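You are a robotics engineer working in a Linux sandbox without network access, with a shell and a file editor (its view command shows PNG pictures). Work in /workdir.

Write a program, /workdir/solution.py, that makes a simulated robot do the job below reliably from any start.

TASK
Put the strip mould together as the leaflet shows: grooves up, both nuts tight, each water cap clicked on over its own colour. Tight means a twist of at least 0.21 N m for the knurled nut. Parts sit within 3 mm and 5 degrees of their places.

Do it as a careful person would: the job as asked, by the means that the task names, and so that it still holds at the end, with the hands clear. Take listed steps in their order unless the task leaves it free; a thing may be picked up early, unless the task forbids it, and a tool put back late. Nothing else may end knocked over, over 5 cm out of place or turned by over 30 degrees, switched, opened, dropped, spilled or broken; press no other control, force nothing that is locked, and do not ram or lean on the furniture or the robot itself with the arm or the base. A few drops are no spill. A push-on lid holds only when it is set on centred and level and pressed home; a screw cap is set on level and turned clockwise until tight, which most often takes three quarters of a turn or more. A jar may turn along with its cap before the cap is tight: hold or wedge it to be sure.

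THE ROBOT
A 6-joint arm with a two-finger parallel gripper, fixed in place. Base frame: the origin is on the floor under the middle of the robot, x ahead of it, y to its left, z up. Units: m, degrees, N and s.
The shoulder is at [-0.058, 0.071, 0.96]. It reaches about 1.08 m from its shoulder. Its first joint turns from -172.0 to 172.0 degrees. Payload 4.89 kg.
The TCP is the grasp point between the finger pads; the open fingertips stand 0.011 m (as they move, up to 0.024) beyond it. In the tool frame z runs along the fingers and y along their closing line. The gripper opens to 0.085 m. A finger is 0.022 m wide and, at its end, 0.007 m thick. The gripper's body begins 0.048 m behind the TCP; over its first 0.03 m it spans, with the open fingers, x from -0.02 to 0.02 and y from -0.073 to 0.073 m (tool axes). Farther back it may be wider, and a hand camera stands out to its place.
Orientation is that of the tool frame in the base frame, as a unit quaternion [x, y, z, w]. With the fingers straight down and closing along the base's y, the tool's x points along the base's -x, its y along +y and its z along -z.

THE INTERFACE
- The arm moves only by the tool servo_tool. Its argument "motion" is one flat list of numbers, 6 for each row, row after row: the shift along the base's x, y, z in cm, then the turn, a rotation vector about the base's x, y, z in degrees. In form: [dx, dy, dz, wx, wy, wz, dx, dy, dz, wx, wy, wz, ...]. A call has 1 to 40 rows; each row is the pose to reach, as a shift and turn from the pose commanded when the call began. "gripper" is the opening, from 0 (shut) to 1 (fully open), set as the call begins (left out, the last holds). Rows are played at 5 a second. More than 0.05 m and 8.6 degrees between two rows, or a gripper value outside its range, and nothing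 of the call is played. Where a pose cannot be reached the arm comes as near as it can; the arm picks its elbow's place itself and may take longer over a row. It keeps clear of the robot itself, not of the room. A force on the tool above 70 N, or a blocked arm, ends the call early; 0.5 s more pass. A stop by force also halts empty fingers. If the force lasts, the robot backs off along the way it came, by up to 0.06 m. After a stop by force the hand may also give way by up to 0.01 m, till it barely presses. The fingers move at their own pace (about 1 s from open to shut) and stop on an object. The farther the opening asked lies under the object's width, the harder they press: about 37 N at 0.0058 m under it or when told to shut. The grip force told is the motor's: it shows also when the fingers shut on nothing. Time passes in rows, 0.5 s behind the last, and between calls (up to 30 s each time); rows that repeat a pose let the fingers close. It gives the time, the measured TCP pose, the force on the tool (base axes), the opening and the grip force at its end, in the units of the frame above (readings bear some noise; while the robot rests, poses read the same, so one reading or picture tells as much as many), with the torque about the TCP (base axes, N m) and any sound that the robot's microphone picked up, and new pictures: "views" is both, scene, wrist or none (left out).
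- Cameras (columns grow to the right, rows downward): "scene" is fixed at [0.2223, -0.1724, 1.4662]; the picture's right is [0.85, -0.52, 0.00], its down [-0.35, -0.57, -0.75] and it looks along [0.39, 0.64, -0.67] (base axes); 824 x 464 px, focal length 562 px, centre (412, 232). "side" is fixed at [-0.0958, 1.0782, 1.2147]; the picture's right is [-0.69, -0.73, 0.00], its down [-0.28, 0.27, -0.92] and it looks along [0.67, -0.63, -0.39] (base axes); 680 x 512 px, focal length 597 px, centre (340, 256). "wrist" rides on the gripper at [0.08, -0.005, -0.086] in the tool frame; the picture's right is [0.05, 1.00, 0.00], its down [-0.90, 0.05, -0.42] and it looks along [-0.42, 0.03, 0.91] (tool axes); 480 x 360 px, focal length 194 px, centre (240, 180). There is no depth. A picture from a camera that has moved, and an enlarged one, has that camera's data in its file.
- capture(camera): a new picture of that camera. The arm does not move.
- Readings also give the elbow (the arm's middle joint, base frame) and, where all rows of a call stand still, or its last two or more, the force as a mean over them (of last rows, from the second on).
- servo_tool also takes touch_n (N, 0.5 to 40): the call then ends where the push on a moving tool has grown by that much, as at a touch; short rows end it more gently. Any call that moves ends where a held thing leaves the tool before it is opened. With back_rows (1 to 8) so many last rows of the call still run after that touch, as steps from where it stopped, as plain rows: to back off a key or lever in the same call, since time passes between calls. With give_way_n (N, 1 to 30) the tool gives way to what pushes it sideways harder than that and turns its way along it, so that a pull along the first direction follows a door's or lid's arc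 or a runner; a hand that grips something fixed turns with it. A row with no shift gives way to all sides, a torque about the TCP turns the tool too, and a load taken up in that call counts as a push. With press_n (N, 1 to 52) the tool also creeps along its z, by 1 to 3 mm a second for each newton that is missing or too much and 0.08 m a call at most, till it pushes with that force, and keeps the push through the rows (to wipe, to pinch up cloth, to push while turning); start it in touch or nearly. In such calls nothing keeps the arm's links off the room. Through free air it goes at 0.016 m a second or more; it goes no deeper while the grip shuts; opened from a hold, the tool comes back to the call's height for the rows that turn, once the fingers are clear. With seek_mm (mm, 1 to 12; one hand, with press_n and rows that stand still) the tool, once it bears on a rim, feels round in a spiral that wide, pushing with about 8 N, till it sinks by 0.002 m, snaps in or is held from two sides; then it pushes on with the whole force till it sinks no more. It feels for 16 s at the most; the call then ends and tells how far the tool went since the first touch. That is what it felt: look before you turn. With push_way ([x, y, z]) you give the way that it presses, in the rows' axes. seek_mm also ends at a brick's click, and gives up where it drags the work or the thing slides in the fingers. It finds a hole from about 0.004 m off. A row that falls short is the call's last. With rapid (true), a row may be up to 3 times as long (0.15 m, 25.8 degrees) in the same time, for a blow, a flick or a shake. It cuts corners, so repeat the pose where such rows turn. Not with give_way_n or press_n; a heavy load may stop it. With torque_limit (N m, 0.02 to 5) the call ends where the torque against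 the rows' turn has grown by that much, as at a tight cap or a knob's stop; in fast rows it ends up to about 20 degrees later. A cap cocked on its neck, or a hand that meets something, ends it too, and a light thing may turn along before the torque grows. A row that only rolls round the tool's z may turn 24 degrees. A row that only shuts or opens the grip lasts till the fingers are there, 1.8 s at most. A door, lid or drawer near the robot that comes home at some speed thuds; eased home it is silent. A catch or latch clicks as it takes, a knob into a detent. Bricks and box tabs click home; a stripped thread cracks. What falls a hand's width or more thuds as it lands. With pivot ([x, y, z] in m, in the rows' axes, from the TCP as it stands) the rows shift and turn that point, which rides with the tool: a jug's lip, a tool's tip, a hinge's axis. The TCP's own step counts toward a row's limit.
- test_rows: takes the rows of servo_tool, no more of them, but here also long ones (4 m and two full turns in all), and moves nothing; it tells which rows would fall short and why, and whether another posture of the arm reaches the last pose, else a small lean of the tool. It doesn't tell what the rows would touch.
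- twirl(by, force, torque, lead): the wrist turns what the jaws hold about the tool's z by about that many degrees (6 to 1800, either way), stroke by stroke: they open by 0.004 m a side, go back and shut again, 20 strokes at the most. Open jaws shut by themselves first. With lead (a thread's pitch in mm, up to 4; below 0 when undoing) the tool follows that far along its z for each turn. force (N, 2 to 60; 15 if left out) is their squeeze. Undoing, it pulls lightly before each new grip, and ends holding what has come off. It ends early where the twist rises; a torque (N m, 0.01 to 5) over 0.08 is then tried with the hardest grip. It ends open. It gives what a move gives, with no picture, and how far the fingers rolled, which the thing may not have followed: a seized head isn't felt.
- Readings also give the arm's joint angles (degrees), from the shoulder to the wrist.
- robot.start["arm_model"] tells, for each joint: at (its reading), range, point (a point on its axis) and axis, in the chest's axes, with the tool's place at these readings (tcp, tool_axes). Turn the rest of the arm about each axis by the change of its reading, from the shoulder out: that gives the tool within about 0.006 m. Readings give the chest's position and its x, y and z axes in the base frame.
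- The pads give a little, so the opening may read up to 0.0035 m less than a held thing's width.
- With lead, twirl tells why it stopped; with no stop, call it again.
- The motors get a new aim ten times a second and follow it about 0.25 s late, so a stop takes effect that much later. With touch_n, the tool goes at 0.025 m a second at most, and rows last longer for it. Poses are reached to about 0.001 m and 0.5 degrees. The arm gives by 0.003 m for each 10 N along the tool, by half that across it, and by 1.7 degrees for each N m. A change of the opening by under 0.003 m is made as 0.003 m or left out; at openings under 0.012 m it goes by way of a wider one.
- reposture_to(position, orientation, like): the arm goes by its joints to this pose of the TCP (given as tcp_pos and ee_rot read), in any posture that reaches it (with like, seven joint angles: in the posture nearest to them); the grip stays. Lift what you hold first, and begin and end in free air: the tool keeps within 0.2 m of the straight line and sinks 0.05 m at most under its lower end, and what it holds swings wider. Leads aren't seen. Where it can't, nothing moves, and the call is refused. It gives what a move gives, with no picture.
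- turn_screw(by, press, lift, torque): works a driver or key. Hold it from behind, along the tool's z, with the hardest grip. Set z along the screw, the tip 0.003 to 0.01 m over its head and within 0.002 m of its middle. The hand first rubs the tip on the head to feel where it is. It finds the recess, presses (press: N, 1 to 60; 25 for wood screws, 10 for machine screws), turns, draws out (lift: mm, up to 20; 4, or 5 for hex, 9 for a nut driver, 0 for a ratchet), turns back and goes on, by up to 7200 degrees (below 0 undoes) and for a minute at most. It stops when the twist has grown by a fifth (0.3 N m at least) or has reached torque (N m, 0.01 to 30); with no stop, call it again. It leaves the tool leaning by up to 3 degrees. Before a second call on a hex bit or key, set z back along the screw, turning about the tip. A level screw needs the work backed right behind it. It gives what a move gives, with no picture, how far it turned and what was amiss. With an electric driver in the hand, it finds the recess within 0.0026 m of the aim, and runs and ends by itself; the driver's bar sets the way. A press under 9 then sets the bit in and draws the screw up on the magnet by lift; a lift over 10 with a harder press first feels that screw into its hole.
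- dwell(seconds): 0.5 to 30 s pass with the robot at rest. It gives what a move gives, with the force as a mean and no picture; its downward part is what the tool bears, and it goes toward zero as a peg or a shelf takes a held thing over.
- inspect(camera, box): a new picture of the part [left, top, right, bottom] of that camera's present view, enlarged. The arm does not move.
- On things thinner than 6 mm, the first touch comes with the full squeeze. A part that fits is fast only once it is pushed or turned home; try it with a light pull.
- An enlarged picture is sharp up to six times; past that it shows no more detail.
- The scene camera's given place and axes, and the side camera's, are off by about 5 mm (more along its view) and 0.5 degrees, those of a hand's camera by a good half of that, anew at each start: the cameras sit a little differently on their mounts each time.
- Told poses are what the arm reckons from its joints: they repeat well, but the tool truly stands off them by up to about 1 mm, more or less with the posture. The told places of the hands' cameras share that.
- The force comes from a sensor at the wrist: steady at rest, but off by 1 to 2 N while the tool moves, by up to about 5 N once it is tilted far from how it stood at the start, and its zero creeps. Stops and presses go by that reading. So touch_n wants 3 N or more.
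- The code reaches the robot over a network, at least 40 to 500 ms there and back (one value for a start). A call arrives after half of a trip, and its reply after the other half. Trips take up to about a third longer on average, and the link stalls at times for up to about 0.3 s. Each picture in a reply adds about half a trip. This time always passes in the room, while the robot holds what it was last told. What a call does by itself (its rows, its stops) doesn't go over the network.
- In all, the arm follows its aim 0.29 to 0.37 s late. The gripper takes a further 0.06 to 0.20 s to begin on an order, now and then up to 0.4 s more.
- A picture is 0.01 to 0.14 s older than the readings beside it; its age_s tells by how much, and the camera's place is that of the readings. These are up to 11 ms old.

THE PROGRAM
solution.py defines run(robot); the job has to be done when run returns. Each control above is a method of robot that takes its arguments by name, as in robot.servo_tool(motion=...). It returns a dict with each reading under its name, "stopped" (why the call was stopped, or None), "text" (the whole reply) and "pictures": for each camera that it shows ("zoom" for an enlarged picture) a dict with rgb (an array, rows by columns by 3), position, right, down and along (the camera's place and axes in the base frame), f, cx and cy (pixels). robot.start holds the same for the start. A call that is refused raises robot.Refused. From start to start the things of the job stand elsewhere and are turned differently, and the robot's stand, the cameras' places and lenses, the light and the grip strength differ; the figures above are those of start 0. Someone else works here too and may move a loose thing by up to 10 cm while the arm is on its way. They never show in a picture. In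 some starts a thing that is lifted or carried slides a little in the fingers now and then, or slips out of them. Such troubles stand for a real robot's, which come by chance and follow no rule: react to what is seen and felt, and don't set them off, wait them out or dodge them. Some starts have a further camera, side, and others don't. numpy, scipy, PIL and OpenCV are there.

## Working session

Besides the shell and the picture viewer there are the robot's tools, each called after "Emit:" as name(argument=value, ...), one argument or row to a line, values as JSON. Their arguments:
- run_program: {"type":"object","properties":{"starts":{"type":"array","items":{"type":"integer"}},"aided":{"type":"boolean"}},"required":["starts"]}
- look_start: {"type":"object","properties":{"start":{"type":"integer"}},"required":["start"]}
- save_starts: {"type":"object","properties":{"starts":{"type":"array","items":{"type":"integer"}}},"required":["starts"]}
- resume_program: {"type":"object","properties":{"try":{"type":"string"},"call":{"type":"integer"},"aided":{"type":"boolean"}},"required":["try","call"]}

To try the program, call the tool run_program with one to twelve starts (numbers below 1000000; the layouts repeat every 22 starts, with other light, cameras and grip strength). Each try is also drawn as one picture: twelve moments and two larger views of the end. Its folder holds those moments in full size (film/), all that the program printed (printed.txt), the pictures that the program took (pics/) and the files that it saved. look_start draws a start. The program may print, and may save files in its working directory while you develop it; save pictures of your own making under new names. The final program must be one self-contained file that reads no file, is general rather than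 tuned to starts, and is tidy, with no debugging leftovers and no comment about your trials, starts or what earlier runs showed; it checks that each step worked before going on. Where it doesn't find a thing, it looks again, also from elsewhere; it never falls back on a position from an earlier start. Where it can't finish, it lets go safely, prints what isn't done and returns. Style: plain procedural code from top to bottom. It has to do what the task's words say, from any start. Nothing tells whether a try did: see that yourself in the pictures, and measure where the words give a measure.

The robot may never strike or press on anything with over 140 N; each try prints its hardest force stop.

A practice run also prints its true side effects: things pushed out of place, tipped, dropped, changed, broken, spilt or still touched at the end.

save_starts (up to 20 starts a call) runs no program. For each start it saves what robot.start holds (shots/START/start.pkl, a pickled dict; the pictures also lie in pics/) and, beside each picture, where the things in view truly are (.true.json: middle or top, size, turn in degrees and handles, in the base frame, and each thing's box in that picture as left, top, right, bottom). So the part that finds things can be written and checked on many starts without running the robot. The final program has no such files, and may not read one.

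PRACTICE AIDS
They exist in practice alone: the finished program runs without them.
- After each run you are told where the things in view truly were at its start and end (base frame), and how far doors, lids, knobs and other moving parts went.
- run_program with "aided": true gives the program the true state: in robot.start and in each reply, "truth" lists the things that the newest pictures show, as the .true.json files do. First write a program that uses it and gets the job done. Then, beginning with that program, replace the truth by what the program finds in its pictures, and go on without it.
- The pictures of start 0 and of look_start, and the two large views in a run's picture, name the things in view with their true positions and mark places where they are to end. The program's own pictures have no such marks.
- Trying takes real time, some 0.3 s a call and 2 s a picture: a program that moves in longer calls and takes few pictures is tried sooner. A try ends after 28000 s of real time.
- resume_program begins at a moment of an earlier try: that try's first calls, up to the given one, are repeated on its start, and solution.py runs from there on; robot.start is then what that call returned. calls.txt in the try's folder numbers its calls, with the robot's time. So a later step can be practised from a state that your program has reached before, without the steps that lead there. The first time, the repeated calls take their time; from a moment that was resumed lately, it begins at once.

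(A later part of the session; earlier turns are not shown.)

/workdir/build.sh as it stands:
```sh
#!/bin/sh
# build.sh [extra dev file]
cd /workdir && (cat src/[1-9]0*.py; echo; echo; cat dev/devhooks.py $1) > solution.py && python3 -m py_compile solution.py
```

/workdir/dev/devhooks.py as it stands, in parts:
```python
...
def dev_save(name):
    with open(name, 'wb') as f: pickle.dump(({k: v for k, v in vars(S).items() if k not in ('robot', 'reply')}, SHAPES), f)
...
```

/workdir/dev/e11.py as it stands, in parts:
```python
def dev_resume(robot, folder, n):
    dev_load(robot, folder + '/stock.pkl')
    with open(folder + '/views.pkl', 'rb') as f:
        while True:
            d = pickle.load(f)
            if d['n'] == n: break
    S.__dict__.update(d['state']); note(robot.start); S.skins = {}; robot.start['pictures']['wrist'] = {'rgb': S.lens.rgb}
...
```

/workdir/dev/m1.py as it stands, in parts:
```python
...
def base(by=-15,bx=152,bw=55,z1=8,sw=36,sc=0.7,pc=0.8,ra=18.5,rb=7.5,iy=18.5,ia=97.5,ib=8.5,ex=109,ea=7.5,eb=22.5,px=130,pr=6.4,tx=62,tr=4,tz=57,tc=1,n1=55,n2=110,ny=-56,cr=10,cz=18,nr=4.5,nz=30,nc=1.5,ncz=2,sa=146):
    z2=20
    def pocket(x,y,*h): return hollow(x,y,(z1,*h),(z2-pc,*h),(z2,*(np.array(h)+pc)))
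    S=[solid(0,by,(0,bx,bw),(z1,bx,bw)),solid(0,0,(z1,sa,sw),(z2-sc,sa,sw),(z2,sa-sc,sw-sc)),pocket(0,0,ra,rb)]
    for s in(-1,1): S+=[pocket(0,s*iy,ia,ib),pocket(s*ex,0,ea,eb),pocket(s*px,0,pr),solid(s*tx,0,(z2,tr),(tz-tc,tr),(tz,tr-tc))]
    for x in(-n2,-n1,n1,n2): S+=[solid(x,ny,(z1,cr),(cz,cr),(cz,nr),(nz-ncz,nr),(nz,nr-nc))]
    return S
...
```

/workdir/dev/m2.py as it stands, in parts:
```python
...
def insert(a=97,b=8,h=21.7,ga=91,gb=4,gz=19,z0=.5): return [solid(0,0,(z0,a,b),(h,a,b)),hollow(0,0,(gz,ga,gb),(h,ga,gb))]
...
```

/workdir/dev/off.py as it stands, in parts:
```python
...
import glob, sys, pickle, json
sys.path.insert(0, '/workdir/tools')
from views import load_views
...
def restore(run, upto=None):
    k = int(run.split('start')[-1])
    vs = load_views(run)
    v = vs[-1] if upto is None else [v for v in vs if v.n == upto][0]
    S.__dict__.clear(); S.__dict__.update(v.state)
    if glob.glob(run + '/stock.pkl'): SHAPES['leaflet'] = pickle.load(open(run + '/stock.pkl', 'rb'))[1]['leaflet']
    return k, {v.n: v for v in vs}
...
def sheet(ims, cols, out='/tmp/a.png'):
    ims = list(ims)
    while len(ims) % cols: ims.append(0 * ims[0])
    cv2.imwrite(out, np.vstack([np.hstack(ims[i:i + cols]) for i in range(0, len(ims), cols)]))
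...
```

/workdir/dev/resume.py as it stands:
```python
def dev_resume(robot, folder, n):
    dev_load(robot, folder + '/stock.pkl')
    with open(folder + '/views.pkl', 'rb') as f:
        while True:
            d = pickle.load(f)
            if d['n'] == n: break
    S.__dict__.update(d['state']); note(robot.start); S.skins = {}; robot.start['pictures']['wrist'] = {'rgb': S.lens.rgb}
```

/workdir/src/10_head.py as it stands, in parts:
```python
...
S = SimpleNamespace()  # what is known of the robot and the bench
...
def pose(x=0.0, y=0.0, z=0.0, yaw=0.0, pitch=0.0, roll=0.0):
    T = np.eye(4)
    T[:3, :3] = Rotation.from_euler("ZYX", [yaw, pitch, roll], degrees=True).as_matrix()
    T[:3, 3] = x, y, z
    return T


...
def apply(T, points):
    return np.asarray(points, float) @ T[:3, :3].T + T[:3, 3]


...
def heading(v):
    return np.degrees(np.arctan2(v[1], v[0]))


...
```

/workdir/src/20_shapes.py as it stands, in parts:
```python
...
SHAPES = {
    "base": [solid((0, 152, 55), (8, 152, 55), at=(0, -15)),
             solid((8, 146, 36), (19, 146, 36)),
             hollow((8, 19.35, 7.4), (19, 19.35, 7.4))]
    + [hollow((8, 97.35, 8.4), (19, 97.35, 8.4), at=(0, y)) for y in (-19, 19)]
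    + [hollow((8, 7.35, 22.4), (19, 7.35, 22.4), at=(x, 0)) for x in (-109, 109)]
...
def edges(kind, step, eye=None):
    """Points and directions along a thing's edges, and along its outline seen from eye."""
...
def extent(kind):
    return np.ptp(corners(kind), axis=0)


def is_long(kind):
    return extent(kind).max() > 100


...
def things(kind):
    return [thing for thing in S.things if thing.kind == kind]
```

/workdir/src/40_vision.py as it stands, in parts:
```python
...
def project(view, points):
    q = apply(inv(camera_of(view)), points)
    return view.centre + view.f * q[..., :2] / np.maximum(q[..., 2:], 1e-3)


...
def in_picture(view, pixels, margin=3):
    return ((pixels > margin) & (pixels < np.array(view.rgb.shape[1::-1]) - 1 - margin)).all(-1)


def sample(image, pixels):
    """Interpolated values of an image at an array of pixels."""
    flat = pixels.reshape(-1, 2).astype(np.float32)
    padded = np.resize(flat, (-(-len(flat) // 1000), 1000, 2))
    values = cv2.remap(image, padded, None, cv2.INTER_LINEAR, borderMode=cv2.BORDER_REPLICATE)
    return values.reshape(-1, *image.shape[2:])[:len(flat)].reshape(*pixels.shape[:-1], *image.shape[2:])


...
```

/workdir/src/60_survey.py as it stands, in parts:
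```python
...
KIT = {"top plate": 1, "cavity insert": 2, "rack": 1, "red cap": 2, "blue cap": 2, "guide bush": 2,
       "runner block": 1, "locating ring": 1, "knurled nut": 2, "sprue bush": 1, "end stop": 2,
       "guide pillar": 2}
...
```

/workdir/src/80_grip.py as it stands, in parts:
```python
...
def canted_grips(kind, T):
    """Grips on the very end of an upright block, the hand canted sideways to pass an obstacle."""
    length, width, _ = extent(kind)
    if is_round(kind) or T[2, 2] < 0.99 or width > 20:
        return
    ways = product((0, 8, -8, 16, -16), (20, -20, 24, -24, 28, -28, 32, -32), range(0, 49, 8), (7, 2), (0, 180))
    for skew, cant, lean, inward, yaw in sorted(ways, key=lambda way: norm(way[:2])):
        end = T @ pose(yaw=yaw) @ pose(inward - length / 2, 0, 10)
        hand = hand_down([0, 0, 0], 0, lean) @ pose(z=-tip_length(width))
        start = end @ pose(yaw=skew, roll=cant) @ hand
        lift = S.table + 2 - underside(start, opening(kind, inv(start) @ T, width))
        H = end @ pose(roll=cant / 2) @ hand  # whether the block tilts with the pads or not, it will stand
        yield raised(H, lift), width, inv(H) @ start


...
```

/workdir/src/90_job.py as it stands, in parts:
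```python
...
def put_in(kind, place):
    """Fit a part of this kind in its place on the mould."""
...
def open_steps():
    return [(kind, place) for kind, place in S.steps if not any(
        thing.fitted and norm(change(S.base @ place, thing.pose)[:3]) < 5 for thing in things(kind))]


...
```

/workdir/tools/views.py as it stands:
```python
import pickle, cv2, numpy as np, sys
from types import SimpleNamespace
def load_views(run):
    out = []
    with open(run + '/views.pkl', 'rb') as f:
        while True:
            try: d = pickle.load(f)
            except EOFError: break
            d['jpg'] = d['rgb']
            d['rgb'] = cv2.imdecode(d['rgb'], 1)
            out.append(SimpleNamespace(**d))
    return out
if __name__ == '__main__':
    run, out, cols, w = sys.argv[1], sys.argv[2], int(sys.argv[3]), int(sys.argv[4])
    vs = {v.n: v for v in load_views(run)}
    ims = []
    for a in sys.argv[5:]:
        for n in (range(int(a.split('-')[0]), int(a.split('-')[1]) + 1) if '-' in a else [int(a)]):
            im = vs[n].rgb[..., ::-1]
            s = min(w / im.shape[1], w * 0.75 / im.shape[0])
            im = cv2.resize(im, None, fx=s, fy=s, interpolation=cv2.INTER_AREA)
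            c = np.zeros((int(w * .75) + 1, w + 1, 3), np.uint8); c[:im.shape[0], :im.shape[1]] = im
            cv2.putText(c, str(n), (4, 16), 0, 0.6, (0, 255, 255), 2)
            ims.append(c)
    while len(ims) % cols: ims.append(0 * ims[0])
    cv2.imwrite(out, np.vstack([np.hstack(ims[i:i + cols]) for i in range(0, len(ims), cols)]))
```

Emit:
resume_program(
  try="020_start30",
  call=237,
)

```text
start 30: the program ran to its end; ended at 405 s after 35 calls; force stops 0; side effects: none; picture: runs/025_start30/film.png
truly, at the start (base frame, m): mould base middle [0.625, 0.464, 0.778], turned -88.0 degrees; guide pillar middle [0.646, 0.269, 0.782], turned -86.0 degrees; cavity insert middle [0.536, 0.705, 0.76], turned -14.0 degrees; end stop middle [0.414, 0.583, 0.76], turned -30.0 degrees; guide bush middle [0.48, 0.293, 0.759], turned -15.0 degrees; guide pillar middle [0.691, 0.272, 0.782], turned -86.0 degrees; cavity insert middle [0.502, 0.854, 0.76], turned -19.0 degrees; end stop middle [0.781, 0.76, 0.76], turned 60.0 degrees; guide bush middle [0.503, 0.144, 0.759], turned 43.0 degrees; runner block middle [0.442, 0.422, 0.76], turned -82.0 degrees; top plate middle [0.504, 0.498, 0.755], turned -82.0 degrees; sprue bush middle [0.768, 0.227, 0.76], turned -136.0 degrees; locating ring middle [0.63, 0.105, 0.754], turned -55.0 degrees; knurled nut middle [0.743, 0.157, 0.757], turned 68.0 degrees; knurled nut middle [0.507, 0.203, 0.757], turned -74.0 degrees; blue water cap middle [0.716, 0.459, 0.759], turned 155.0 degrees
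truly, at the end (base frame, m): mould base middle [0.625, 0.464, 0.778], turned -88.0 degrees; guide pillar middle [0.646, 0.269, 0.782], turned -86.0 degrees; cavity insert middle [0.659, 0.465, 0.768], turned 92.0 degrees; end stop middle [0.637, 0.574, 0.768], turned 92.0 degrees; guide bush middle [0.48, 0.293, 0.759], turned -15.0 degrees; guide pillar middle [0.691, 0.272, 0.782], turned -86.0 degrees; cavity insert middle [0.62, 0.463, 0.768], turned 92.0 degrees; end stop middle [0.643, 0.354, 0.768], turned 92.0 degrees; guide bush middle [0.503, 0.144, 0.759], turned 43.0 degrees; runner block middle [0.64, 0.464, 0.768], turned -88.0 degrees; top plate middle [0.504, 0.498, 0.755], turned -82.0 degrees; sprue bush middle [0.768, 0.227, 0.76], turned -136.0 degrees; locating ring middle [0.63, 0.105, 0.754], turned -55.0 degrees; knurled nut middle [0.743, 0.157, 0.757], turned 68.0 degrees; knurled nut middle [0.507, 0.203, 0.757], turned -74.0 degrees; blue water cap middle [0.716, 0.459, 0.759], turned 155.0 degrees
```

```bash
cd /workdir && grep -v "  view" runs/025_start30/dev.log | cut -c1-190 | head -40; python3 tools/views.py runs/025_start30 /tmp/a.png 4 450 1-12
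```

```text
   bring end stop canted_grips False 41.47 [ -2.  -8.   1. -19.   5.  -4.] 2 75.696 [-292.  151.] [-217.    1.] [0. 0. 1.] [ 0. -0.  1.]
   travel height 110.0 stops 1 1
      mv t=350 n=25 {'gripper': 0.303} p [-292.3   81.    65.7] err [ 0.02 -0.33 -0.55 -0.05 -0.1  -0.08] F [-0.7 -0.3  0.2] T [ 0.02 -0.06 -0.12] w 25.6 g 0
   there end stop 0.688 [ 0.43 -0.32  0.    0.    0.   -0.08]
      mv t=354 n=10 {'touch_n': 6} p [-298.1  115.6   31.2] err [ 0.45 -0.51 -0.06 -0.01 -0.04  0.15] F [-0.3 -0.8  0.2] T [ 0.09 -0.03 -0.09] w 25.6 g 0
      mv t=356 n=1 {'gripper': 0.0} p [-298.   116.2   32.8] err [ 0.47  0.09  1.54  0.08 -0.07 -0.14] F [-0.6 -0.9  1.6] T [ 0.12 -0.08 -0.17] w 15.7 g 39
   grip 1.598 [1.38 0.68 1.01 0.   0.   0.  ]
      mv t=358 n=2 {} p [-298.5  116.2   38.9] err [-0.05  0.1  -0.43 -0.16 -0.08  0.03] F [-0.7 -0.7 -1.6] T [ 0.09 -0.03 -0.15] w 14.8 g 39
   travel height 60.914 stops 2 1
      mv t=362 n=15 {} p [-231.   -31.5   60.4] err [ 0.2   0.37 -0.53 -0.09  0.07 -0.05] F [-0.5 -1.2 -1.3] T [ 0.08 -0.06 -0.06] w 14.8 g 39
      mv t=365 n=10 {'touch_n': 5} p [-230.7  -32.    34.6] err [ 0.48 -0.14  2.17  0.26 -0.03 -0.08] F [-0.6 -0.9  0.5] T [ 0.06 -0.01 -0.05] w 14.8 g 39 stopped in row 10: the force on the
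      mv t=367 n=1 {'gripper': 0.292} p [-230.6  -32.    34.6] err [ 0.58 -0.14 -0.    0.26 -0.03 -0.08] F [-0.9 -1.2  0.3] T [ 0.09 -0.09 -0.07] w 24.8 g 0
      mv t=369 n=5 {} p [-239.6  -60.1   67.9] err [ 0.4   0.2  -0.41  0.24 -0.03 -0.08] F [-1.  -1.  -0.6] T [ 0.14 -0.1  -0.09] w 24.8 g 0
   plan 0 5.662
   travel height 110.0 stops 1 1
      mv t=376 n=22 {'gripper': 0.639} p [-217.2    0.9   85.6] err [-0.19  0.04  0.25 -0.05  0.1   0.03] F [-0.5 -0.4 -0.3] T [ 0.05 -0.05  0.  ] w 54.7 g 0
   there end stop 0.912 [ 6.32 -1.84  0.   -0.   -0.   -9.81]
      mv t=379 n=11 {'touch_n': 6} p [-210.4   -0.5   34.7] err [ 0.35  0.46 -0.65 -0.05  0.11  0.1 ] F [-1.  -0.4 -0.1] T [ 0.05 -0.14  0.  ] w 54.7 g 0
      mv t=382 n=1 {'gripper': 0.0} p [-210.4   -0.5   34.9] err [ 0.35  0.46 -0.45 -0.05  0.11  0.1 ] F [-0.9 -0.4 -0. ] T [ 0.09 -0.13  0.  ] w 44.5 g 38
   there end stop 0.828 [-0.25 -0.38  0.   -0.    0.   -0.02]
   grip 0.181 [ 0.13  0.43 -0.45  0.    0.    0.  ]
      mv t=384 n=2 {} p [-210.5   -0.5   43.4] err [ 0.23  0.44  0.07 -0.15  0.05  0.1 ] F [-0.7 -0.2 -1.9] T [ 0.03 -0.08 -0.01] w 44.5 g 38
   travel height 83.028 stops 2 2
      mv t=392 n=21 {} p [109.5   0.8  63. ] err [-0.14  0.34 -0.05  0.16 -0.    0.08] F [-1.4 -0.1 -1.4] T [ 0.01 -0.19  0.  ] w 44.5 g 38
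   load end stop 0.872 [-0.2  -0.36 -0.    0.   -0.02 -0.  ] 0.872 [-0.21 -0.36 -0.03  0.   -0.11 -0.  ]
   base 0.547 [ 0.47 -0.12  0.02  0.    0.   -0.1 ]
      mv t=396 n=1 {} p [109.9   0.4  57.8] err [ 0.08  0.29 -0.25  0.16  0.02  0.19] F [-0.9  0.  -0.8] T [-0.   -0.12  0.  ] w 44.5 g 38
      mv t=399 n=9 {'touch_n': 10} p [109.8   0.4  43.5] err [-0.02  0.3   2.54 -0.16  0.03  0.18] F [-0.1 -1.4  5.8] T [-0.13 -0.14 -0.01] w 44.5 g 38
   LOWERED end stop (0, 0) [-0.02  0.3   0.54 -0.16  0.03  0.18] 0.541
      mv t=402 n=1 {'gripper': 0.618} p [109.8   0.4  43.5] err [-0.02  0.3   2.54 -0.16  0.03  0.18] F [-0.9 -0.3  0. ] T [ 0.04 -0.12  0.  ] w 52.7 g 0
      mv t=404 n=5 {} p [109.7   0.2  85.7] err [-0.11  0.08 -0.39 -0.15  0.03  0.18] F [-0.6 -0.1 -0.5] T [ 0.02 -0.07  0.  ] w 52.7 g 0
   seated end stop 0.666 [-0.07  0.11  0.24  0.    0.    0.18]
```

View /tmp/a.png

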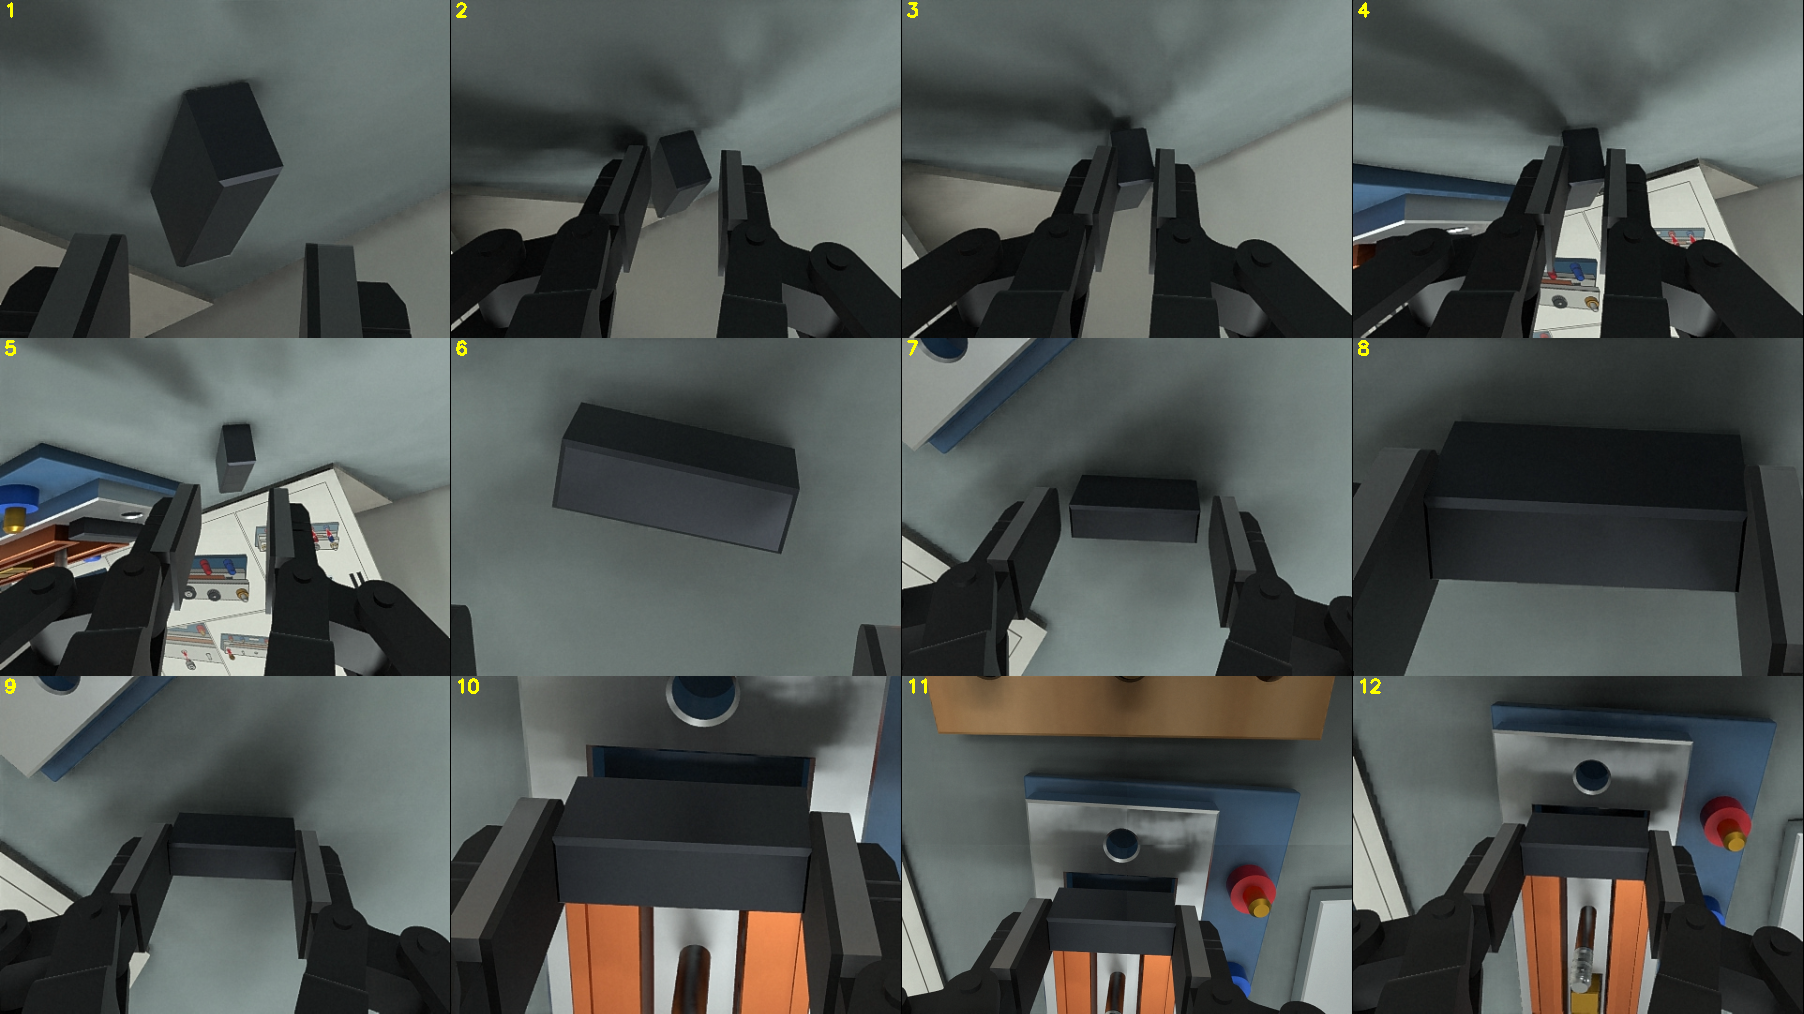

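```bash
cd /workdir && python3 - <<'E'
import sys
sys.path.insert(0,'/workdir/tools'); from ed import *
sub('80_grip.py', "pose(roll=cant / 2) @ hand  # whether the block tilts with the pads or not, it will stand", "pose(roll=0.4 * cant) @ hand  # the block tilts only part of the way with the pads")
E
grep -n -A3 "TROUBLE" runs/020_start26/dev.log | cut -c1-150 | head -20; n=$(grep -n "cannot be gripped" runs/020_start26/dev.log | head -1 | cut -d: -f1); sed -n "$n,$((n+12))p" runs/020_start26/dev.log | cut -c1-120
```

```text
356:TROUBLE the arm was stopped on its way
357-      mv t=352 n=5 {} p [366.6 131.1 100.8] err [ 0.1   0.01  0.   -0.11 -0.    0.  ] F [-0.1  0.6 -0.5] T [-0.14 -0.04  0.  ] w 0.0 g 28
358-      mv t=353 n=4 {} p [366.3 130.7 131.4] err [-0.39 -0.43  0.6  -0.    0.    0.  ] F [ 0.3  0.1 -0.6] T [-0.03  0.03  0.  ] w 0.0 g 27
359-   travel height 200.0 stops 1 1
--
457:TROUBLE the guide bush cannot be gripped
458-      mv t=442 n=5 {} p [-133.1   -0.1  111.9] err [-0.19  0.14  0.17  0.06  0.12  0.11] F [ 0.2  0.6 -0.2] T [-0.14 -0.02 -0.02] w 32.0 g 0
459-      mv t=444 n=4 {} p [-132.9   -0.5  142. ] err [ 0.03 -0.24  0.26  0.05  0.11  0.1 ] F [-0.2  0.5 -0.5] T [-0.1  -0.05 -0.01] w 32.0 g 0
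460-   travel height 200.0 stops 1 1
--
530:TROUBLE the guide bush cannot be gripped
531-      mv t=505 n=5 {} p [  0.3 -64.7 280. ] err [ 0.26  0.24 -0.02  0.11 -0.11  0.22] F [-0.4  0.7 -0.3] T [-0.13 -0.08  0.  ] w 85.2 g 0
532-      mv t=507 n=4 {} p [  0.2 -64.9 309.9] err [ 0.16  0.03 -0.12  0.11 -0.1   0.2 ] F [-0.2 -0.  -0.4] T [-0.03 -0.04 -0.01] w 85.2 g 0
533-   travel height 309.998 stops 1 1
--
603:TROUBLE the guide bush cannot be gripped
604-      mv t=568 n=5 {} p [ -0.  -30.2 280.2] err [ 0.18 -0.33  0.17  0.01 -0.22  0.11] F [-0.3  0.4 -0.3] T [-0.1  -0.07  0.02] w 85.2 g 0
605-      mv t=570 n=4 {} p [ -0.4 -30.  309.5] err [-0.13 -0.14 -0.54  0.01 -0.21  0.1 ] F [-0.2  0.5 -0.8] T [-0.13 -0.05 -0.01] w 85.2 g 0
606-   travel height 309.996 stops 1 1
--
TROUBLE the guide bush cannot be gripped
      mv t=442 n=5 {} p [-133.1   -0.1  111.9] err [-0.19  0.14  0.17  0.06  0.12  0.11] F [ 0.2  0.6 -0.2] T [-0.14 -0.
      mv t=444 n=4 {} p [-132.9   -0.5  142. ] err [ 0.03 -0.24  0.26  0.05  0.11  0.1 ] F [-0.2  0.5 -0.5] T [-0.1  -0.
   travel height 200.0 stops 1 1
      mv t=447 n=10 {} p [-127.7  -88.6  199.7] err [ 0.64 -0.27 -0.31  0.05  0.11  0.21] F [ 0.1  0.6 -0.6] T [-0.13  0
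      mv t=448 n=4 {'gripper': 1.0} p [-128.5  -88.2  279.7] err [-0.23  0.18 -0.31  0.05  0.1   0.2 ] F [-0.   0.5 -0.4
      mv t=451 n=12 {} p [264.5  -5.2 280.1] err [ 0.25 -0.09  0.09 -0.    0.11 -0.  ] F [-0.1  0.1 -0.5] T [-0.06 -0.04
      view 73 (1080, 1440) f 484 real 632
      mv t=455 n=6 {} p [ 263.8 -205.2  279.7] err [-0.47 -0.15 -0.31  0.11  0.    0.11] F [0.2 0.6 0. ] T [-0.11  0.01 
      view 74 (1080, 1440) f 484 real 635
      mv t=458 n=6 {} p [  87.9 -205.3  279.8] err [-0.4  -0.16 -0.21  0.11  0.12 -0.  ] F [0.2 0.5 0.1] T [-0.09  0.   
      view 75 (1080, 1440) f 484 real 638
      mv t=462 n=6 {} p [ -88.  -205.6  280.4] err [-0.31 -0.47  0.39  0.22  0.12 -0.12] F [0.1 0.4 0.1] T [-0.06 -0.01 
```

```bash
cd /workdir && grep -E " 44[0-9]\.[0-9] s" runs/020_start26/calls.txt; cat dev/resume.py > dev/e12.py; cat >> dev/e12.py <<'E'
def run(robot):
    dev_resume(robot, '/workdir/runs/020_start26', 73)
    S.aim = S.hand.copy(); S.failed = []
    put_in(*open_steps()[0])
E
./build.sh dev/e12.py
cat > /tmp/lay.py <<'E'
exec(open('/workdir/dev/off.py').read())
for k in range(22):
    d, sh = pickle.load(open('/workdir/cache/stock%d.pkl' % k, 'rb'))
    S.__dict__.clear(); S.__dict__.update(d); SHAPES['leaflet'] = sh['leaflet']
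    B = inv(S.base); parts = [t for t in S.things if t.kind not in ('base', 'leaflet')]
    P = np.array([(B @ t.pose)[:2, 3] for t in parts]); D = [norm(t.pose[:2, 3] - S.shoulder[:2]) for t in parts]
    L = B @ things('leaflet')[0].pose
    print(k, 'sc %.2f' % S.scale, 'sh', apply(B, S.shoulder).round(), 'yaw %.0f' % heading(S.base[:, 0]), 'leaf', L[:2, 3].round(), round(heading(L[:, 0])), round(extent('leaflet')[0]), 'box', P.min(0).round(), P.max(0).round(), 'dist', round(min(D)), round(max(D)))
E
python3 /tmp/lay.py
```

```text
400 442.3 s servo_tool
401 443.8 s servo_tool
402 446.6 s servo_tool
403 448.1 s servo_tool
0 sc 1.00 sh [ 452. -708.  225.] yaw -81 leaf [-14.  88.] -4 444 box [-311. -242.] [412.  84.] dist 473 1046
1 sc 0.93 sh [ 473. -572.  211.] yaw -138 leaf [  9. 106.] 6 461 box [-346. -205.] [391. 200.] dist 435 1054
2 sc 1.02 sh [ 429. -616.  222.] yaw -101 leaf [12. 78.] 6 416 box [-395. -241.] [397. 224.] dist 445 1062
3 sc 1.00 sh [ 342. -611.  217.] yaw -93 leaf [-19.  73.] 1 449 box [-429. -230.] [395. 121.] dist 413 1004
4 sc 1.02 sh [ 454. -688.  217.] yaw -94 leaf [-5. 69.] 3 417 box [-318. -243.] [366. 190.] dist 491 949
5 sc 1.00 sh [ 601. -574.  212.] yaw -99 leaf [  7. 117.] 16 454 box [-318. -248.] [389. 297.] dist 528 1053
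6 sc 0.96 sh [ 311. -663.  213.] yaw -84 leaf [  0. 109.] -2 418 box [-379. -198.] [392. 206.] dist 492 1048
7 sc 1.02 sh [ 474. -617.  229.] yaw -93 leaf [ 6. 69.] 4 469 box [-354. -246.] [417. 209.] dist 473 1021
8 sc 1.01 sh [ 446. -593.  211.] yaw -88 leaf [-26.  92.] 2 460 box [-393. -222.] [359. 151.] dist 465 1047
9 sc 1.01 sh [ 426. -544.  218.] yaw -100 leaf [-27.  89.] 4 462 box [-353. -187.] [366. 187.] dist 400 968
10 sc 1.04 sh [ 343. -625.  218.] yaw -83 leaf [17. 75.] -1 469 box [-313. -242.] [349. 110.] dist 408 955
11 sc 1.03 sh [ 323. -687.  222.] yaw -89 leaf [38. 67.] 0 448 box [-419. -257.] [367. 121.] dist 431 1009
12 sc 0.97 sh [ 282. -734.  229.] yaw -74 leaf [53. 79.] -9 431 box [-429. -248.] [370. 156.] dist 488 988
13 sc 0.99 sh [-236. -498.  222.] yaw -85 leaf [ 3. 88.] -9 427 box [-374. -271.] [366. 174.] dist 303 857
14 sc 0.99 sh [ 537. -644.  214.] yaw -105 leaf [-19.  87.] 7 418 box [-327. -216.] [397. 244.] dist 495 1048
15 sc 1.01 sh [ 306. -689.  216.] yaw -89 leaf [18. 73.] -7 454 box [-298. -231.] [362. 167.] dist 466 1048
16 sc 0.97 sh [ 298. -607.  222.] yaw -84 leaf [ 1. 91.] -6 444 box [-405. -225.] [367. 129.] dist 383 878
17 sc 0.98 sh [ 401. -653.  218.] yaw -86 leaf [-23.  61.] 0 464 box [-420. -237.] [317. 164.] dist 426 1008
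18 sc 1.06 sh [ 349. -679.  220.] yaw -93 leaf [31. 70.] 2 471 box [-417. -202.] [410. 149.] dist 480 1006
19 sc 1.05 sh [ 560. -597.  216.] yaw -97 leaf [-17.  86.] 9 447 box [-338. -230.] [401. 169.] dist 504 1035
20 sc 1.04 sh [ 338. -622.  213.] yaw -90 leaf [-23.  81.] -4 440 box [-304. -247.] [357. 122.] dist 380 920
21 sc 0.95 sh [ 217. -746.  220.] yaw -88 leaf [37. 72.] -8 448 box [-373. -266.] [366. 167.] dist 500 993
```

Emit:
resume_program(
  try="020_start26",
  call=401,
)

```text
start 26: the program ran to its end; ended at 513 s after 37 calls; force stops 0; side effects: none; picture: runs/026_start26/film.png
truly, at the start (base frame, m): mould base middle [0.764, 0.403, 0.772], turned -94.0 degrees; guide pillar middle [0.732, 0.152, 0.776], turned -100.0 degrees; cavity insert middle [0.715, 0.595, 0.754], turned 16.0 degrees; end stop middle [0.536, 0.424, 0.754], turned 162.0 degrees; guide bush middle [0.883, 0.027, 0.753], turned 162.0 degrees; guide pillar middle [0.765, 0.12, 0.776], turned -170.0 degrees; cavity insert middle [0.67, 0.728, 0.754], turned -113.0 degrees; end stop middle [0.949, 0.119, 0.754], turned -28.0 degrees; guide bush middle [0.586, 0.735, 0.753], turned -96.0 degrees; runner block middle [0.668, 0.068, 0.754], turned -120.0 degrees; top plate middle [0.645, 0.387, 0.749], turned 84.0 degrees; sprue bush middle [0.612, 0.079, 0.754], turned 75.0 degrees; locating ring middle [0.553, 0.311, 0.747], turned 76.0 degrees; knurled nut middle [0.872, 0.153, 0.751], turned -166.0 degrees; knurled nut middle [0.56, 0.592, 0.751], turned 114.0 degrees; blue water cap middle [0.526, 0.153, 0.752], turned 166.0 degrees
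truly, at the end (base frame, m): mould base middle [0.764, 0.403, 0.772], turned -94.0 degrees; guide pillar middle [0.789, 0.534, 0.78], turned -75.0 degrees; cavity insert middle [0.798, 0.4, 0.762], turned 86.0 degrees; end stop middle [0.771, 0.291, 0.762], turned -95.0 degrees; guide bush middle [0.769, 0.269, 0.785], turned -154.0 degrees; guide pillar middle [0.769, 0.269, 0.78], turned -160.0 degrees; cavity insert middle [0.76, 0.403, 0.762], turned -94.0 degrees; guide bush middle [0.789, 0.535, 0.785], turned -114.0 degrees; runner block middle [0.779, 0.402, 0.762], turned -94.0 degrees; top plate middle [0.779, 0.402, 0.78], turned 86.0 degrees; sprue bush middle [0.612, 0.079, 0.754], turned 75.0 degrees; locating ring middle [0.553, 0.311, 0.747], turned 76.0 degrees; knurled nut middle [0.872, 0.153, 0.751], turned -166.0 degrees; knurled nut middle [0.56, 0.592, 0.751], turned 114.0 degrees; blue water cap middle [0.526, 0.153, 0.752], turned 166.0 degrees; red water cap middle [0.581, 0.156, 0.752], turned -111.0 degrees
```

```bash
cd /workdir && grep -v "  view" runs/026_start26/dev.log | grep -v " mv " | cut -c1-190 | head -40; cat > dev/t20.py <<'E'
"""synthetic layouts -> cache/stock1xx.pkl"""
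exec(open('/workdir/dev/off.py').read())
def load(k):
    d, sh = pickle.load(open('/workdir/cache/stock%d.pkl' % k, 'rb'))
    S.__dict__.clear(); S.__dict__.update(d); SHAPES['leaflet'] = sh['leaflet']; S.skins = {}
def outline(kind, T):
    p = apply(T, edges(kind, 3)[0])[:, :2].astype(np.float32)
    h = cv2.convexHull(p)[:, 0]
    ring = np.vstack([np.linspace(a, b, int(norm(b - a) / 2) + 2) for a, b in zip(h, np.roll(h, 1, 0))])
    c = h.mean(0)
    return np.vstack([ring] + [c + (ring[::3] - c) * f for f in (0.85, 0.7, 0.5, 0.25)])
pool, gaps = {}, []
for k in range(22):
    load(k)
    F = pose(*S.base[:3, 3], heading(things('leaflet')[0].pose[:, 0]))
    ts = [t for t in S.things if t.kind != 'guide pillar']
    os_ = [outline(t.kind, t.pose) for t in ts]
    for t in ts: pool.setdefault(t.kind if is_long(t.kind) else 'small', []).append((inv(F) @ t.pose))
    for (a, oa), (b, ob) in combinations(zip(ts, os_), 2):
        gaps.append((cKDTree(oa).query(ob)[0].min(), a.kind, b.kind, k))
gaps.sort()
print([(round(g[0]), *g[1:]) for g in gaps if 'leaflet' not in g][:25]); print([(round(g[0]), *g[1:]) for g in gaps if 'leaflet' in g][:25])
rng = np.random.default_rng(1)
for n in range(100, 188):
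    load((n - 100) % 22)
    F = pose(*S.base[:3, 3], heading(things('leaflet')[0].pose[:, 0]))
    rack = things('rack')[0]; on_rack = [inv(rack.pose) @ t.pose for t in things('guide pillar')]
    taken = [outline('base', S.base), S.clutter[:, :2]]; card = cKDTree(outline('leaflet', things('leaflet')[0].pose))
    for kind in KIT:
        if kind == 'guide pillar': continue
        for t in things(kind):
            tree = cKDTree(np.vstack(taken)); P = pool[kind if is_long(kind) else 'small']
            while True:
                T = F @ pose(*rng.uniform(-20, 20, 2)) @ P[rng.integers(len(P))] @ pose(yaw=rng.uniform(-1, 1) * (15 if is_long(kind) else 180))
                T[2, 3] = t.pose[2, 3]
                o = outline(kind, T)
                if norm(T[:2, 3] - S.shoulder[:2]) < 1060 and tree.query(o)[0].min() > 13 and card.query(o)[0].min() > 3: break
            t.pose = T; taken.append(o)
    for t, U in zip(things('guide pillar'), on_rack): t.pose = rack.pose @ U
    S.ground = [t.pose[:2, 3] for t in S.things]
    dev_save('/workdir/cache/stock%d.pkl' % n)
E
time python3 dev/t20.py
```

```text
   bring guide bush awkward_grips True 0.0 None 4 -63.152 [359. 137.] [369. 131.] [0. 1. 0.] [0. 1. 0.]
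   travel height 141.886 stops 1 2
   there guide bush 0.604 [-0.2   0.3   0.    0.    0.   -0.85]
   there guide bush 0.538 [ 0.03  0.09  0.    0.    0.   -0.03]
   grip -0.896 [-0.44 -0.12 -0.01  0.    0.    0.  ]
   travel height 52.308 stops 1 1
   bring guide bush awkward_grips False 40.0 None 4 -92.099 [369. 131.] [359. 129.] [0. 1. 0.] [0. 0. 1.]
   travel height 110.0 stops 1 1
   there guide bush 0.631 [-0.67 -0.35  0.    0.    0.    0.43]
   there guide bush 0.702 [ 0.23  0.05  0.   -0.   -0.   -0.31]
   grip -0.896 [ 0.25 -0.02  0.08  0.    0.    0.  ]
   travel height 56.972 stops 1 1
   plan 0 10.513
   travel height 110.0 stops 1 1
   there guide bush 0.697 [-0.34  0.21  0.    0.    0.    0.  ]
   there guide bush 0.615 [0.11 0.21 0.   0.   0.   0.  ]
   grip -0.918 [-0.43 -0.05 -0.1   0.    0.    0.  ]
   travel height 110.948 stops 1 1
   load guide bush 0.644 [ 0.32  0.04 -0.    0.   -0.01  0.  ] 0.648 [ 0.46  0.03 -0.22  0.   -0.07  0.  ]
   base 0.593 [ 0.28 -0.07  0.07  0.    0.    0.01]
   LOWERED guide bush (0, 0) [-0.06  0.56  1.11  0.12  0.02 -0.09] 1.106
   seated guide bush 0.866 [0.07 0.38 0.05 0.   0.   0.  ]
[(15, 'guide bush', 'end stop', 1), (15, 'rack', 'end stop', 13), (15, 'base', 'top plate', 2), (15, 'red cap', 'sprue bush', 14), (16, 'cavity insert', 'end stop', 0), (16, 'cavity insert', 'cavity insert', 10), (16, 'base', 'top plate', 16), (16, 'rack', 'guide bush', 17), (16, 'base', 'rack', 8), (17, 'top plate', 'knurled nut', 20), (17, 'base', 'cavity insert', 0), (17, 'top plate', 'knurled nut', 2), (17, 'base', 'rack', 20), (17, 'base', 'top plate', 1), (17, 'base', 'top plate', 11), (17, 'top plate', 'cavity insert', 16), (18, 'base', 'cavity insert', 10), (18, 'base', 'cavity insert', 18), (18, 'cavity insert', 'knurled nut', 20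), (18, 'base', 'red cap', 2), (18, 'top plate', 'cavity insert', 3), (18, 'base', 'cavity insert', 16), (18, 'top plate', 'cavity insert', 9), (19, 'red cap', 'runner block', 12), (19, 'red cap', 'blue cap', 14)]
[(9, 'leaflet', 'blue cap', 8), (11, 'leaflet', 'knurled nut', 7), (16, 'base', 'leaflet', 15), (17, 'leaflet', 'blue cap', 17), (17, 'base', 'leaflet', 7), (17, 'leaflet', 'knurled nut', 11), (18, 'leaflet', 'end stop', 8), (18, 'base', 'leaflet', 21), (19, 'leaflet', 'guide bush', 12), (19, 'leaflet', 'cavity insert', 16), (20, 'base', 'leaflet', 2), (20, 'base', 'leaflet', 4), (21, 'leaflet', 'guide bush', 5), (21, 'leaflet', 'rack', 21), (21, 'leaflet', 'rack', 7), (21, 'base', 'leaflet', 18), (21, 'leaflet', 'rack', 15), (22, 'base', 'leaflet', 19), (22, 'base', 'leaflet', 17), (24, 'leaflet', 'guide bush', 7), (25, 'base', 'leaflet', 12), (25, 'leaflet', 'end stop', 14), (25, 'base', 'leaflet', 13), (25, 'leaflet', 'rack', 2), (26, 'leaflet', 'rack', 16)]
real	0m15.101s
user	0m14.450s
sys	0m0.207s
```

```bash
cd /workdir && ./build.sh && (python3 -u dev/t4.py $(seq 100 143) > /tmp/s1 2>&1 & python3 -u dev/t4.py $(seq 144 187) > /tmp/s2 2>&1; wait); grep -h -E "LAYOUT|TROUBLE|OUT|Error" /tmp/s1 /tmp/s2 | grep -B1 -E "TROUBLE|OUT|Error"
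```

```text
Still running in the background as job /tmp/bash_jobs.1000/f56427b0a6ad (pid 26506).
```

```bash
cd /workdir && ls shots | head -30 | tr '\n' ' '; ls shots/0/pics; ls runs | tr '\n' ' '; grep -h "seated" runs/020_start*/dev.log | awk '{k=$2" "$3; if(!(k in m)||$4<m[k])m[k]=$4; n[k]++} END{for(k in m)print k, m[k], n[k]}'; for w in there load; do grep -h " $w " runs/020_start*/dev.log | awk '{k=$1" "$2" "$3; if(!(k in m)||$4<m[k])m[k]=$4; n[k]++} END{for(k in m)print k, m[k], n[k]}'; done; grep -h "^   base" runs/020_start*/dev.log | awk '{print $2}' | sort -n | head -5
```

```text
0 1 10 1000 11 12 13 14 15 16 17 18 19 2 20 21 22 23 3 4 44 45 5 6 7 8 9 000_scene.json
000_scene.png
000_scene.true.json
000_side.json
000_side.png
000_side.true.json
000_wrist.json
000_wrist.png
000_wrist.true.json
002_start0 004_start0 005_start0 006_start0 008_start0 008_start1 008_start2 009_start12 009_start15 009_start17 009_start3 009_start6 009_start8 010_start10 011_start0 011_start12 011_start2 011_start6 012_start0 012_start1 012_start2 012_start3 012_start4 012_start5 012_start6 012_start7 013_start2 014_start11 014_start13 014_start14 014_start16 014_start18 014_start19 014_start20 014_start21 014_start34 014_start37 014_start39 014_start9 015_start14 016_start14 017_start14 018_start0 018_start12 018_start16 018_start3 019_start0 020_start23 020_start26 020_start30 020_start32 020_start36 020_start43 020_start52 020_start56 020_start59 021_start30 022_start30 023_start30 024_start30 025_start30 026_start26 red cap 0.532 24
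knurled nut 0.471 42
guide pillar 0.642 14
locating ring 0.649 24
top plate 0.609 7
guide bush 0.656 49
cavity insert 0.453 18
end stop 0.552 16
runner block 0.518 9
sprue bush 0.613 24
blue cap 0.499 24
there cavity insert 0.441 44
there sprue bush 0.633 12
there top plate 0.475 14
there guide bush 0.0 28
there end stop 0.124 61
there runner block 0.369 20
there red cap 0.565 24
there locating ring 0.479 14
there blue cap 0.574 24
there guide pillar 0.479 28
there knurled nut 0.392 26
load runner block 0.578 9
load cavity insert 0.484 43
load end stop 0.502 16
load guide pillar 0.549 14
load red cap 0.528 12
load blue cap 0.536 12
load guide bush 0.545 13
load knurled nut 0.441 12
load locating ring 0.494 6
load sprue bush 0.611 6
load top plate 0.525 14
0.32
0.331
0.362
0.371
0.391
```

```bash
cd /workdir && cat > dev/t21.py <<'E'
exec(open('/workdir/dev/off.py').read())
ims = []
runs = sorted(glob.glob('/workdir/runs/012_*') + glob.glob('/workdir/runs/014_*') + glob.glob('/workdir/runs/020_*'), key=lambda r: int(r.split('start')[-1]))
for r in runs:
    if not glob.glob(r + '/stock.pkl'): print('none', r); continue
    d, sh = pickle.load(open(r + '/stock.pkl', 'rb'))
    S.__dict__.clear(); S.__dict__.update(d); SHAPES['leaflet'] = sh['leaflet']
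    L = things('leaflet')[0].pose; half = sh['leaflet'][0][1][0, 1] * S.scale
    x, z = np.meshgrid(np.linspace(-half, half, 320), np.linspace(1.45 * half, 0, 230))
    P = apply(L, np.dstack([x, 0 * x, z]))
    best = None
    with open(r + '/views.pkl', 'rb') as f:
        v = pickle.load(f); v['rgb'] = cv2.imdecode(v['rgb'], 1); v = SimpleNamespace(**v)
    im = (sample(v.rgb, project(v, P)) * in_picture(v, project(v, P))[..., None])[..., ::-1].astype(np.uint8).copy()
    cv2.putText(im, r.split('start')[-1], (3, 16), 0, 0.6, (0, 255, 255), 2)
    ims.append(im)
sheet(ims, 6)
E
python3 dev/t21.py
```

```text
(no output)
```

View /tmp/a.png

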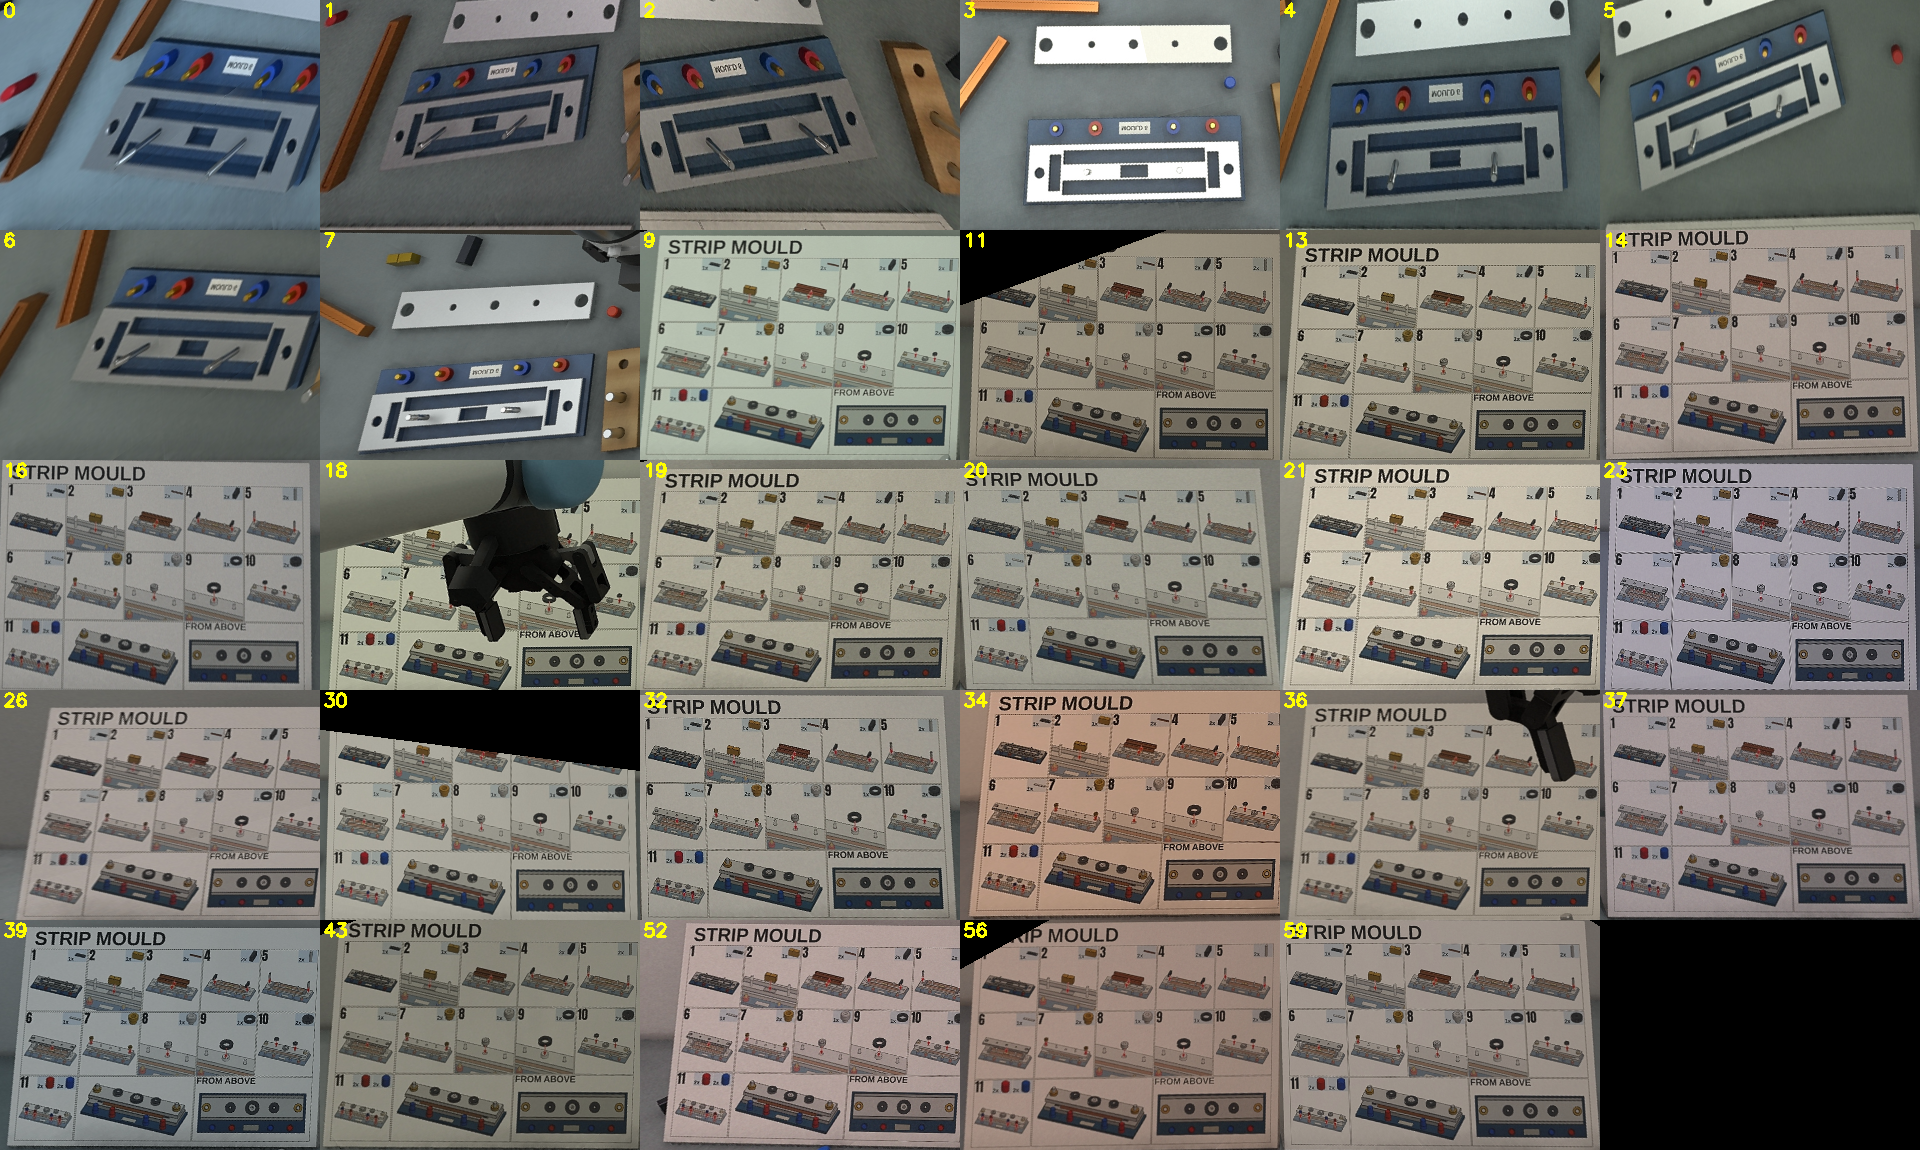

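```bash
sleep 570; grep -c LAYOUT /tmp/s1 /tmp/s2; grep -h -E "LAYOUT|TROUBLE|OUT|Error" /tmp/s1 /tmp/s2 | grep -B1 -E "TROUBLE|OUT OF|Error"
```

```text
/tmp/s1:44
/tmp/s2:44
LAYOUT 132
  TROUBLE blue cap [ 57. -58.] the blue cap cannot be gripped ['put_in', 'fetch', 'bring_round']
LAYOUT 133
  TROUBLE blue cap [ 57. -57.] the blue cap cannot be gripped ['put_in', 'fetch', 'bring_round']
--
LAYOUT 137
  TROUBLE knurled nut [62.  0.] the knurled nut cannot be gripped ['put_in', 'fetch', 'bring_round']
--
LAYOUT 140
  TROUBLE runner block [0. 0.] there is no clear way ['put_in', 'fetch', 'pick', 'pick', 'travel']
--
LAYOUT 153
  TROUBLE blue cap [ 56. -57.] the blue cap cannot be gripped ['put_in', 'fetch', 'bring_round']
--
LAYOUT 184
  TROUBLE runner block [0. 0.] there is no clear way ['put_in', 'fetch', 'pick', 'pick', 'travel']
```

```bash
cd /workdir && sleep 30; python3 dev/plot.py 132 133 137 140 153 184; grep -h "canted\|True" /tmp/s1 /tmp/s2; grep -h bring /tmp/s1 /tmp/s2 | wc -l
```

```text
    bring runner block canted_grips False 25.22 [-1.  6.  1. 14.  2.  2.] 4 -50.54 [-290.  164.] [-249.   17.] [0. 0. 1.] [-0. -0.  1.]
118
```

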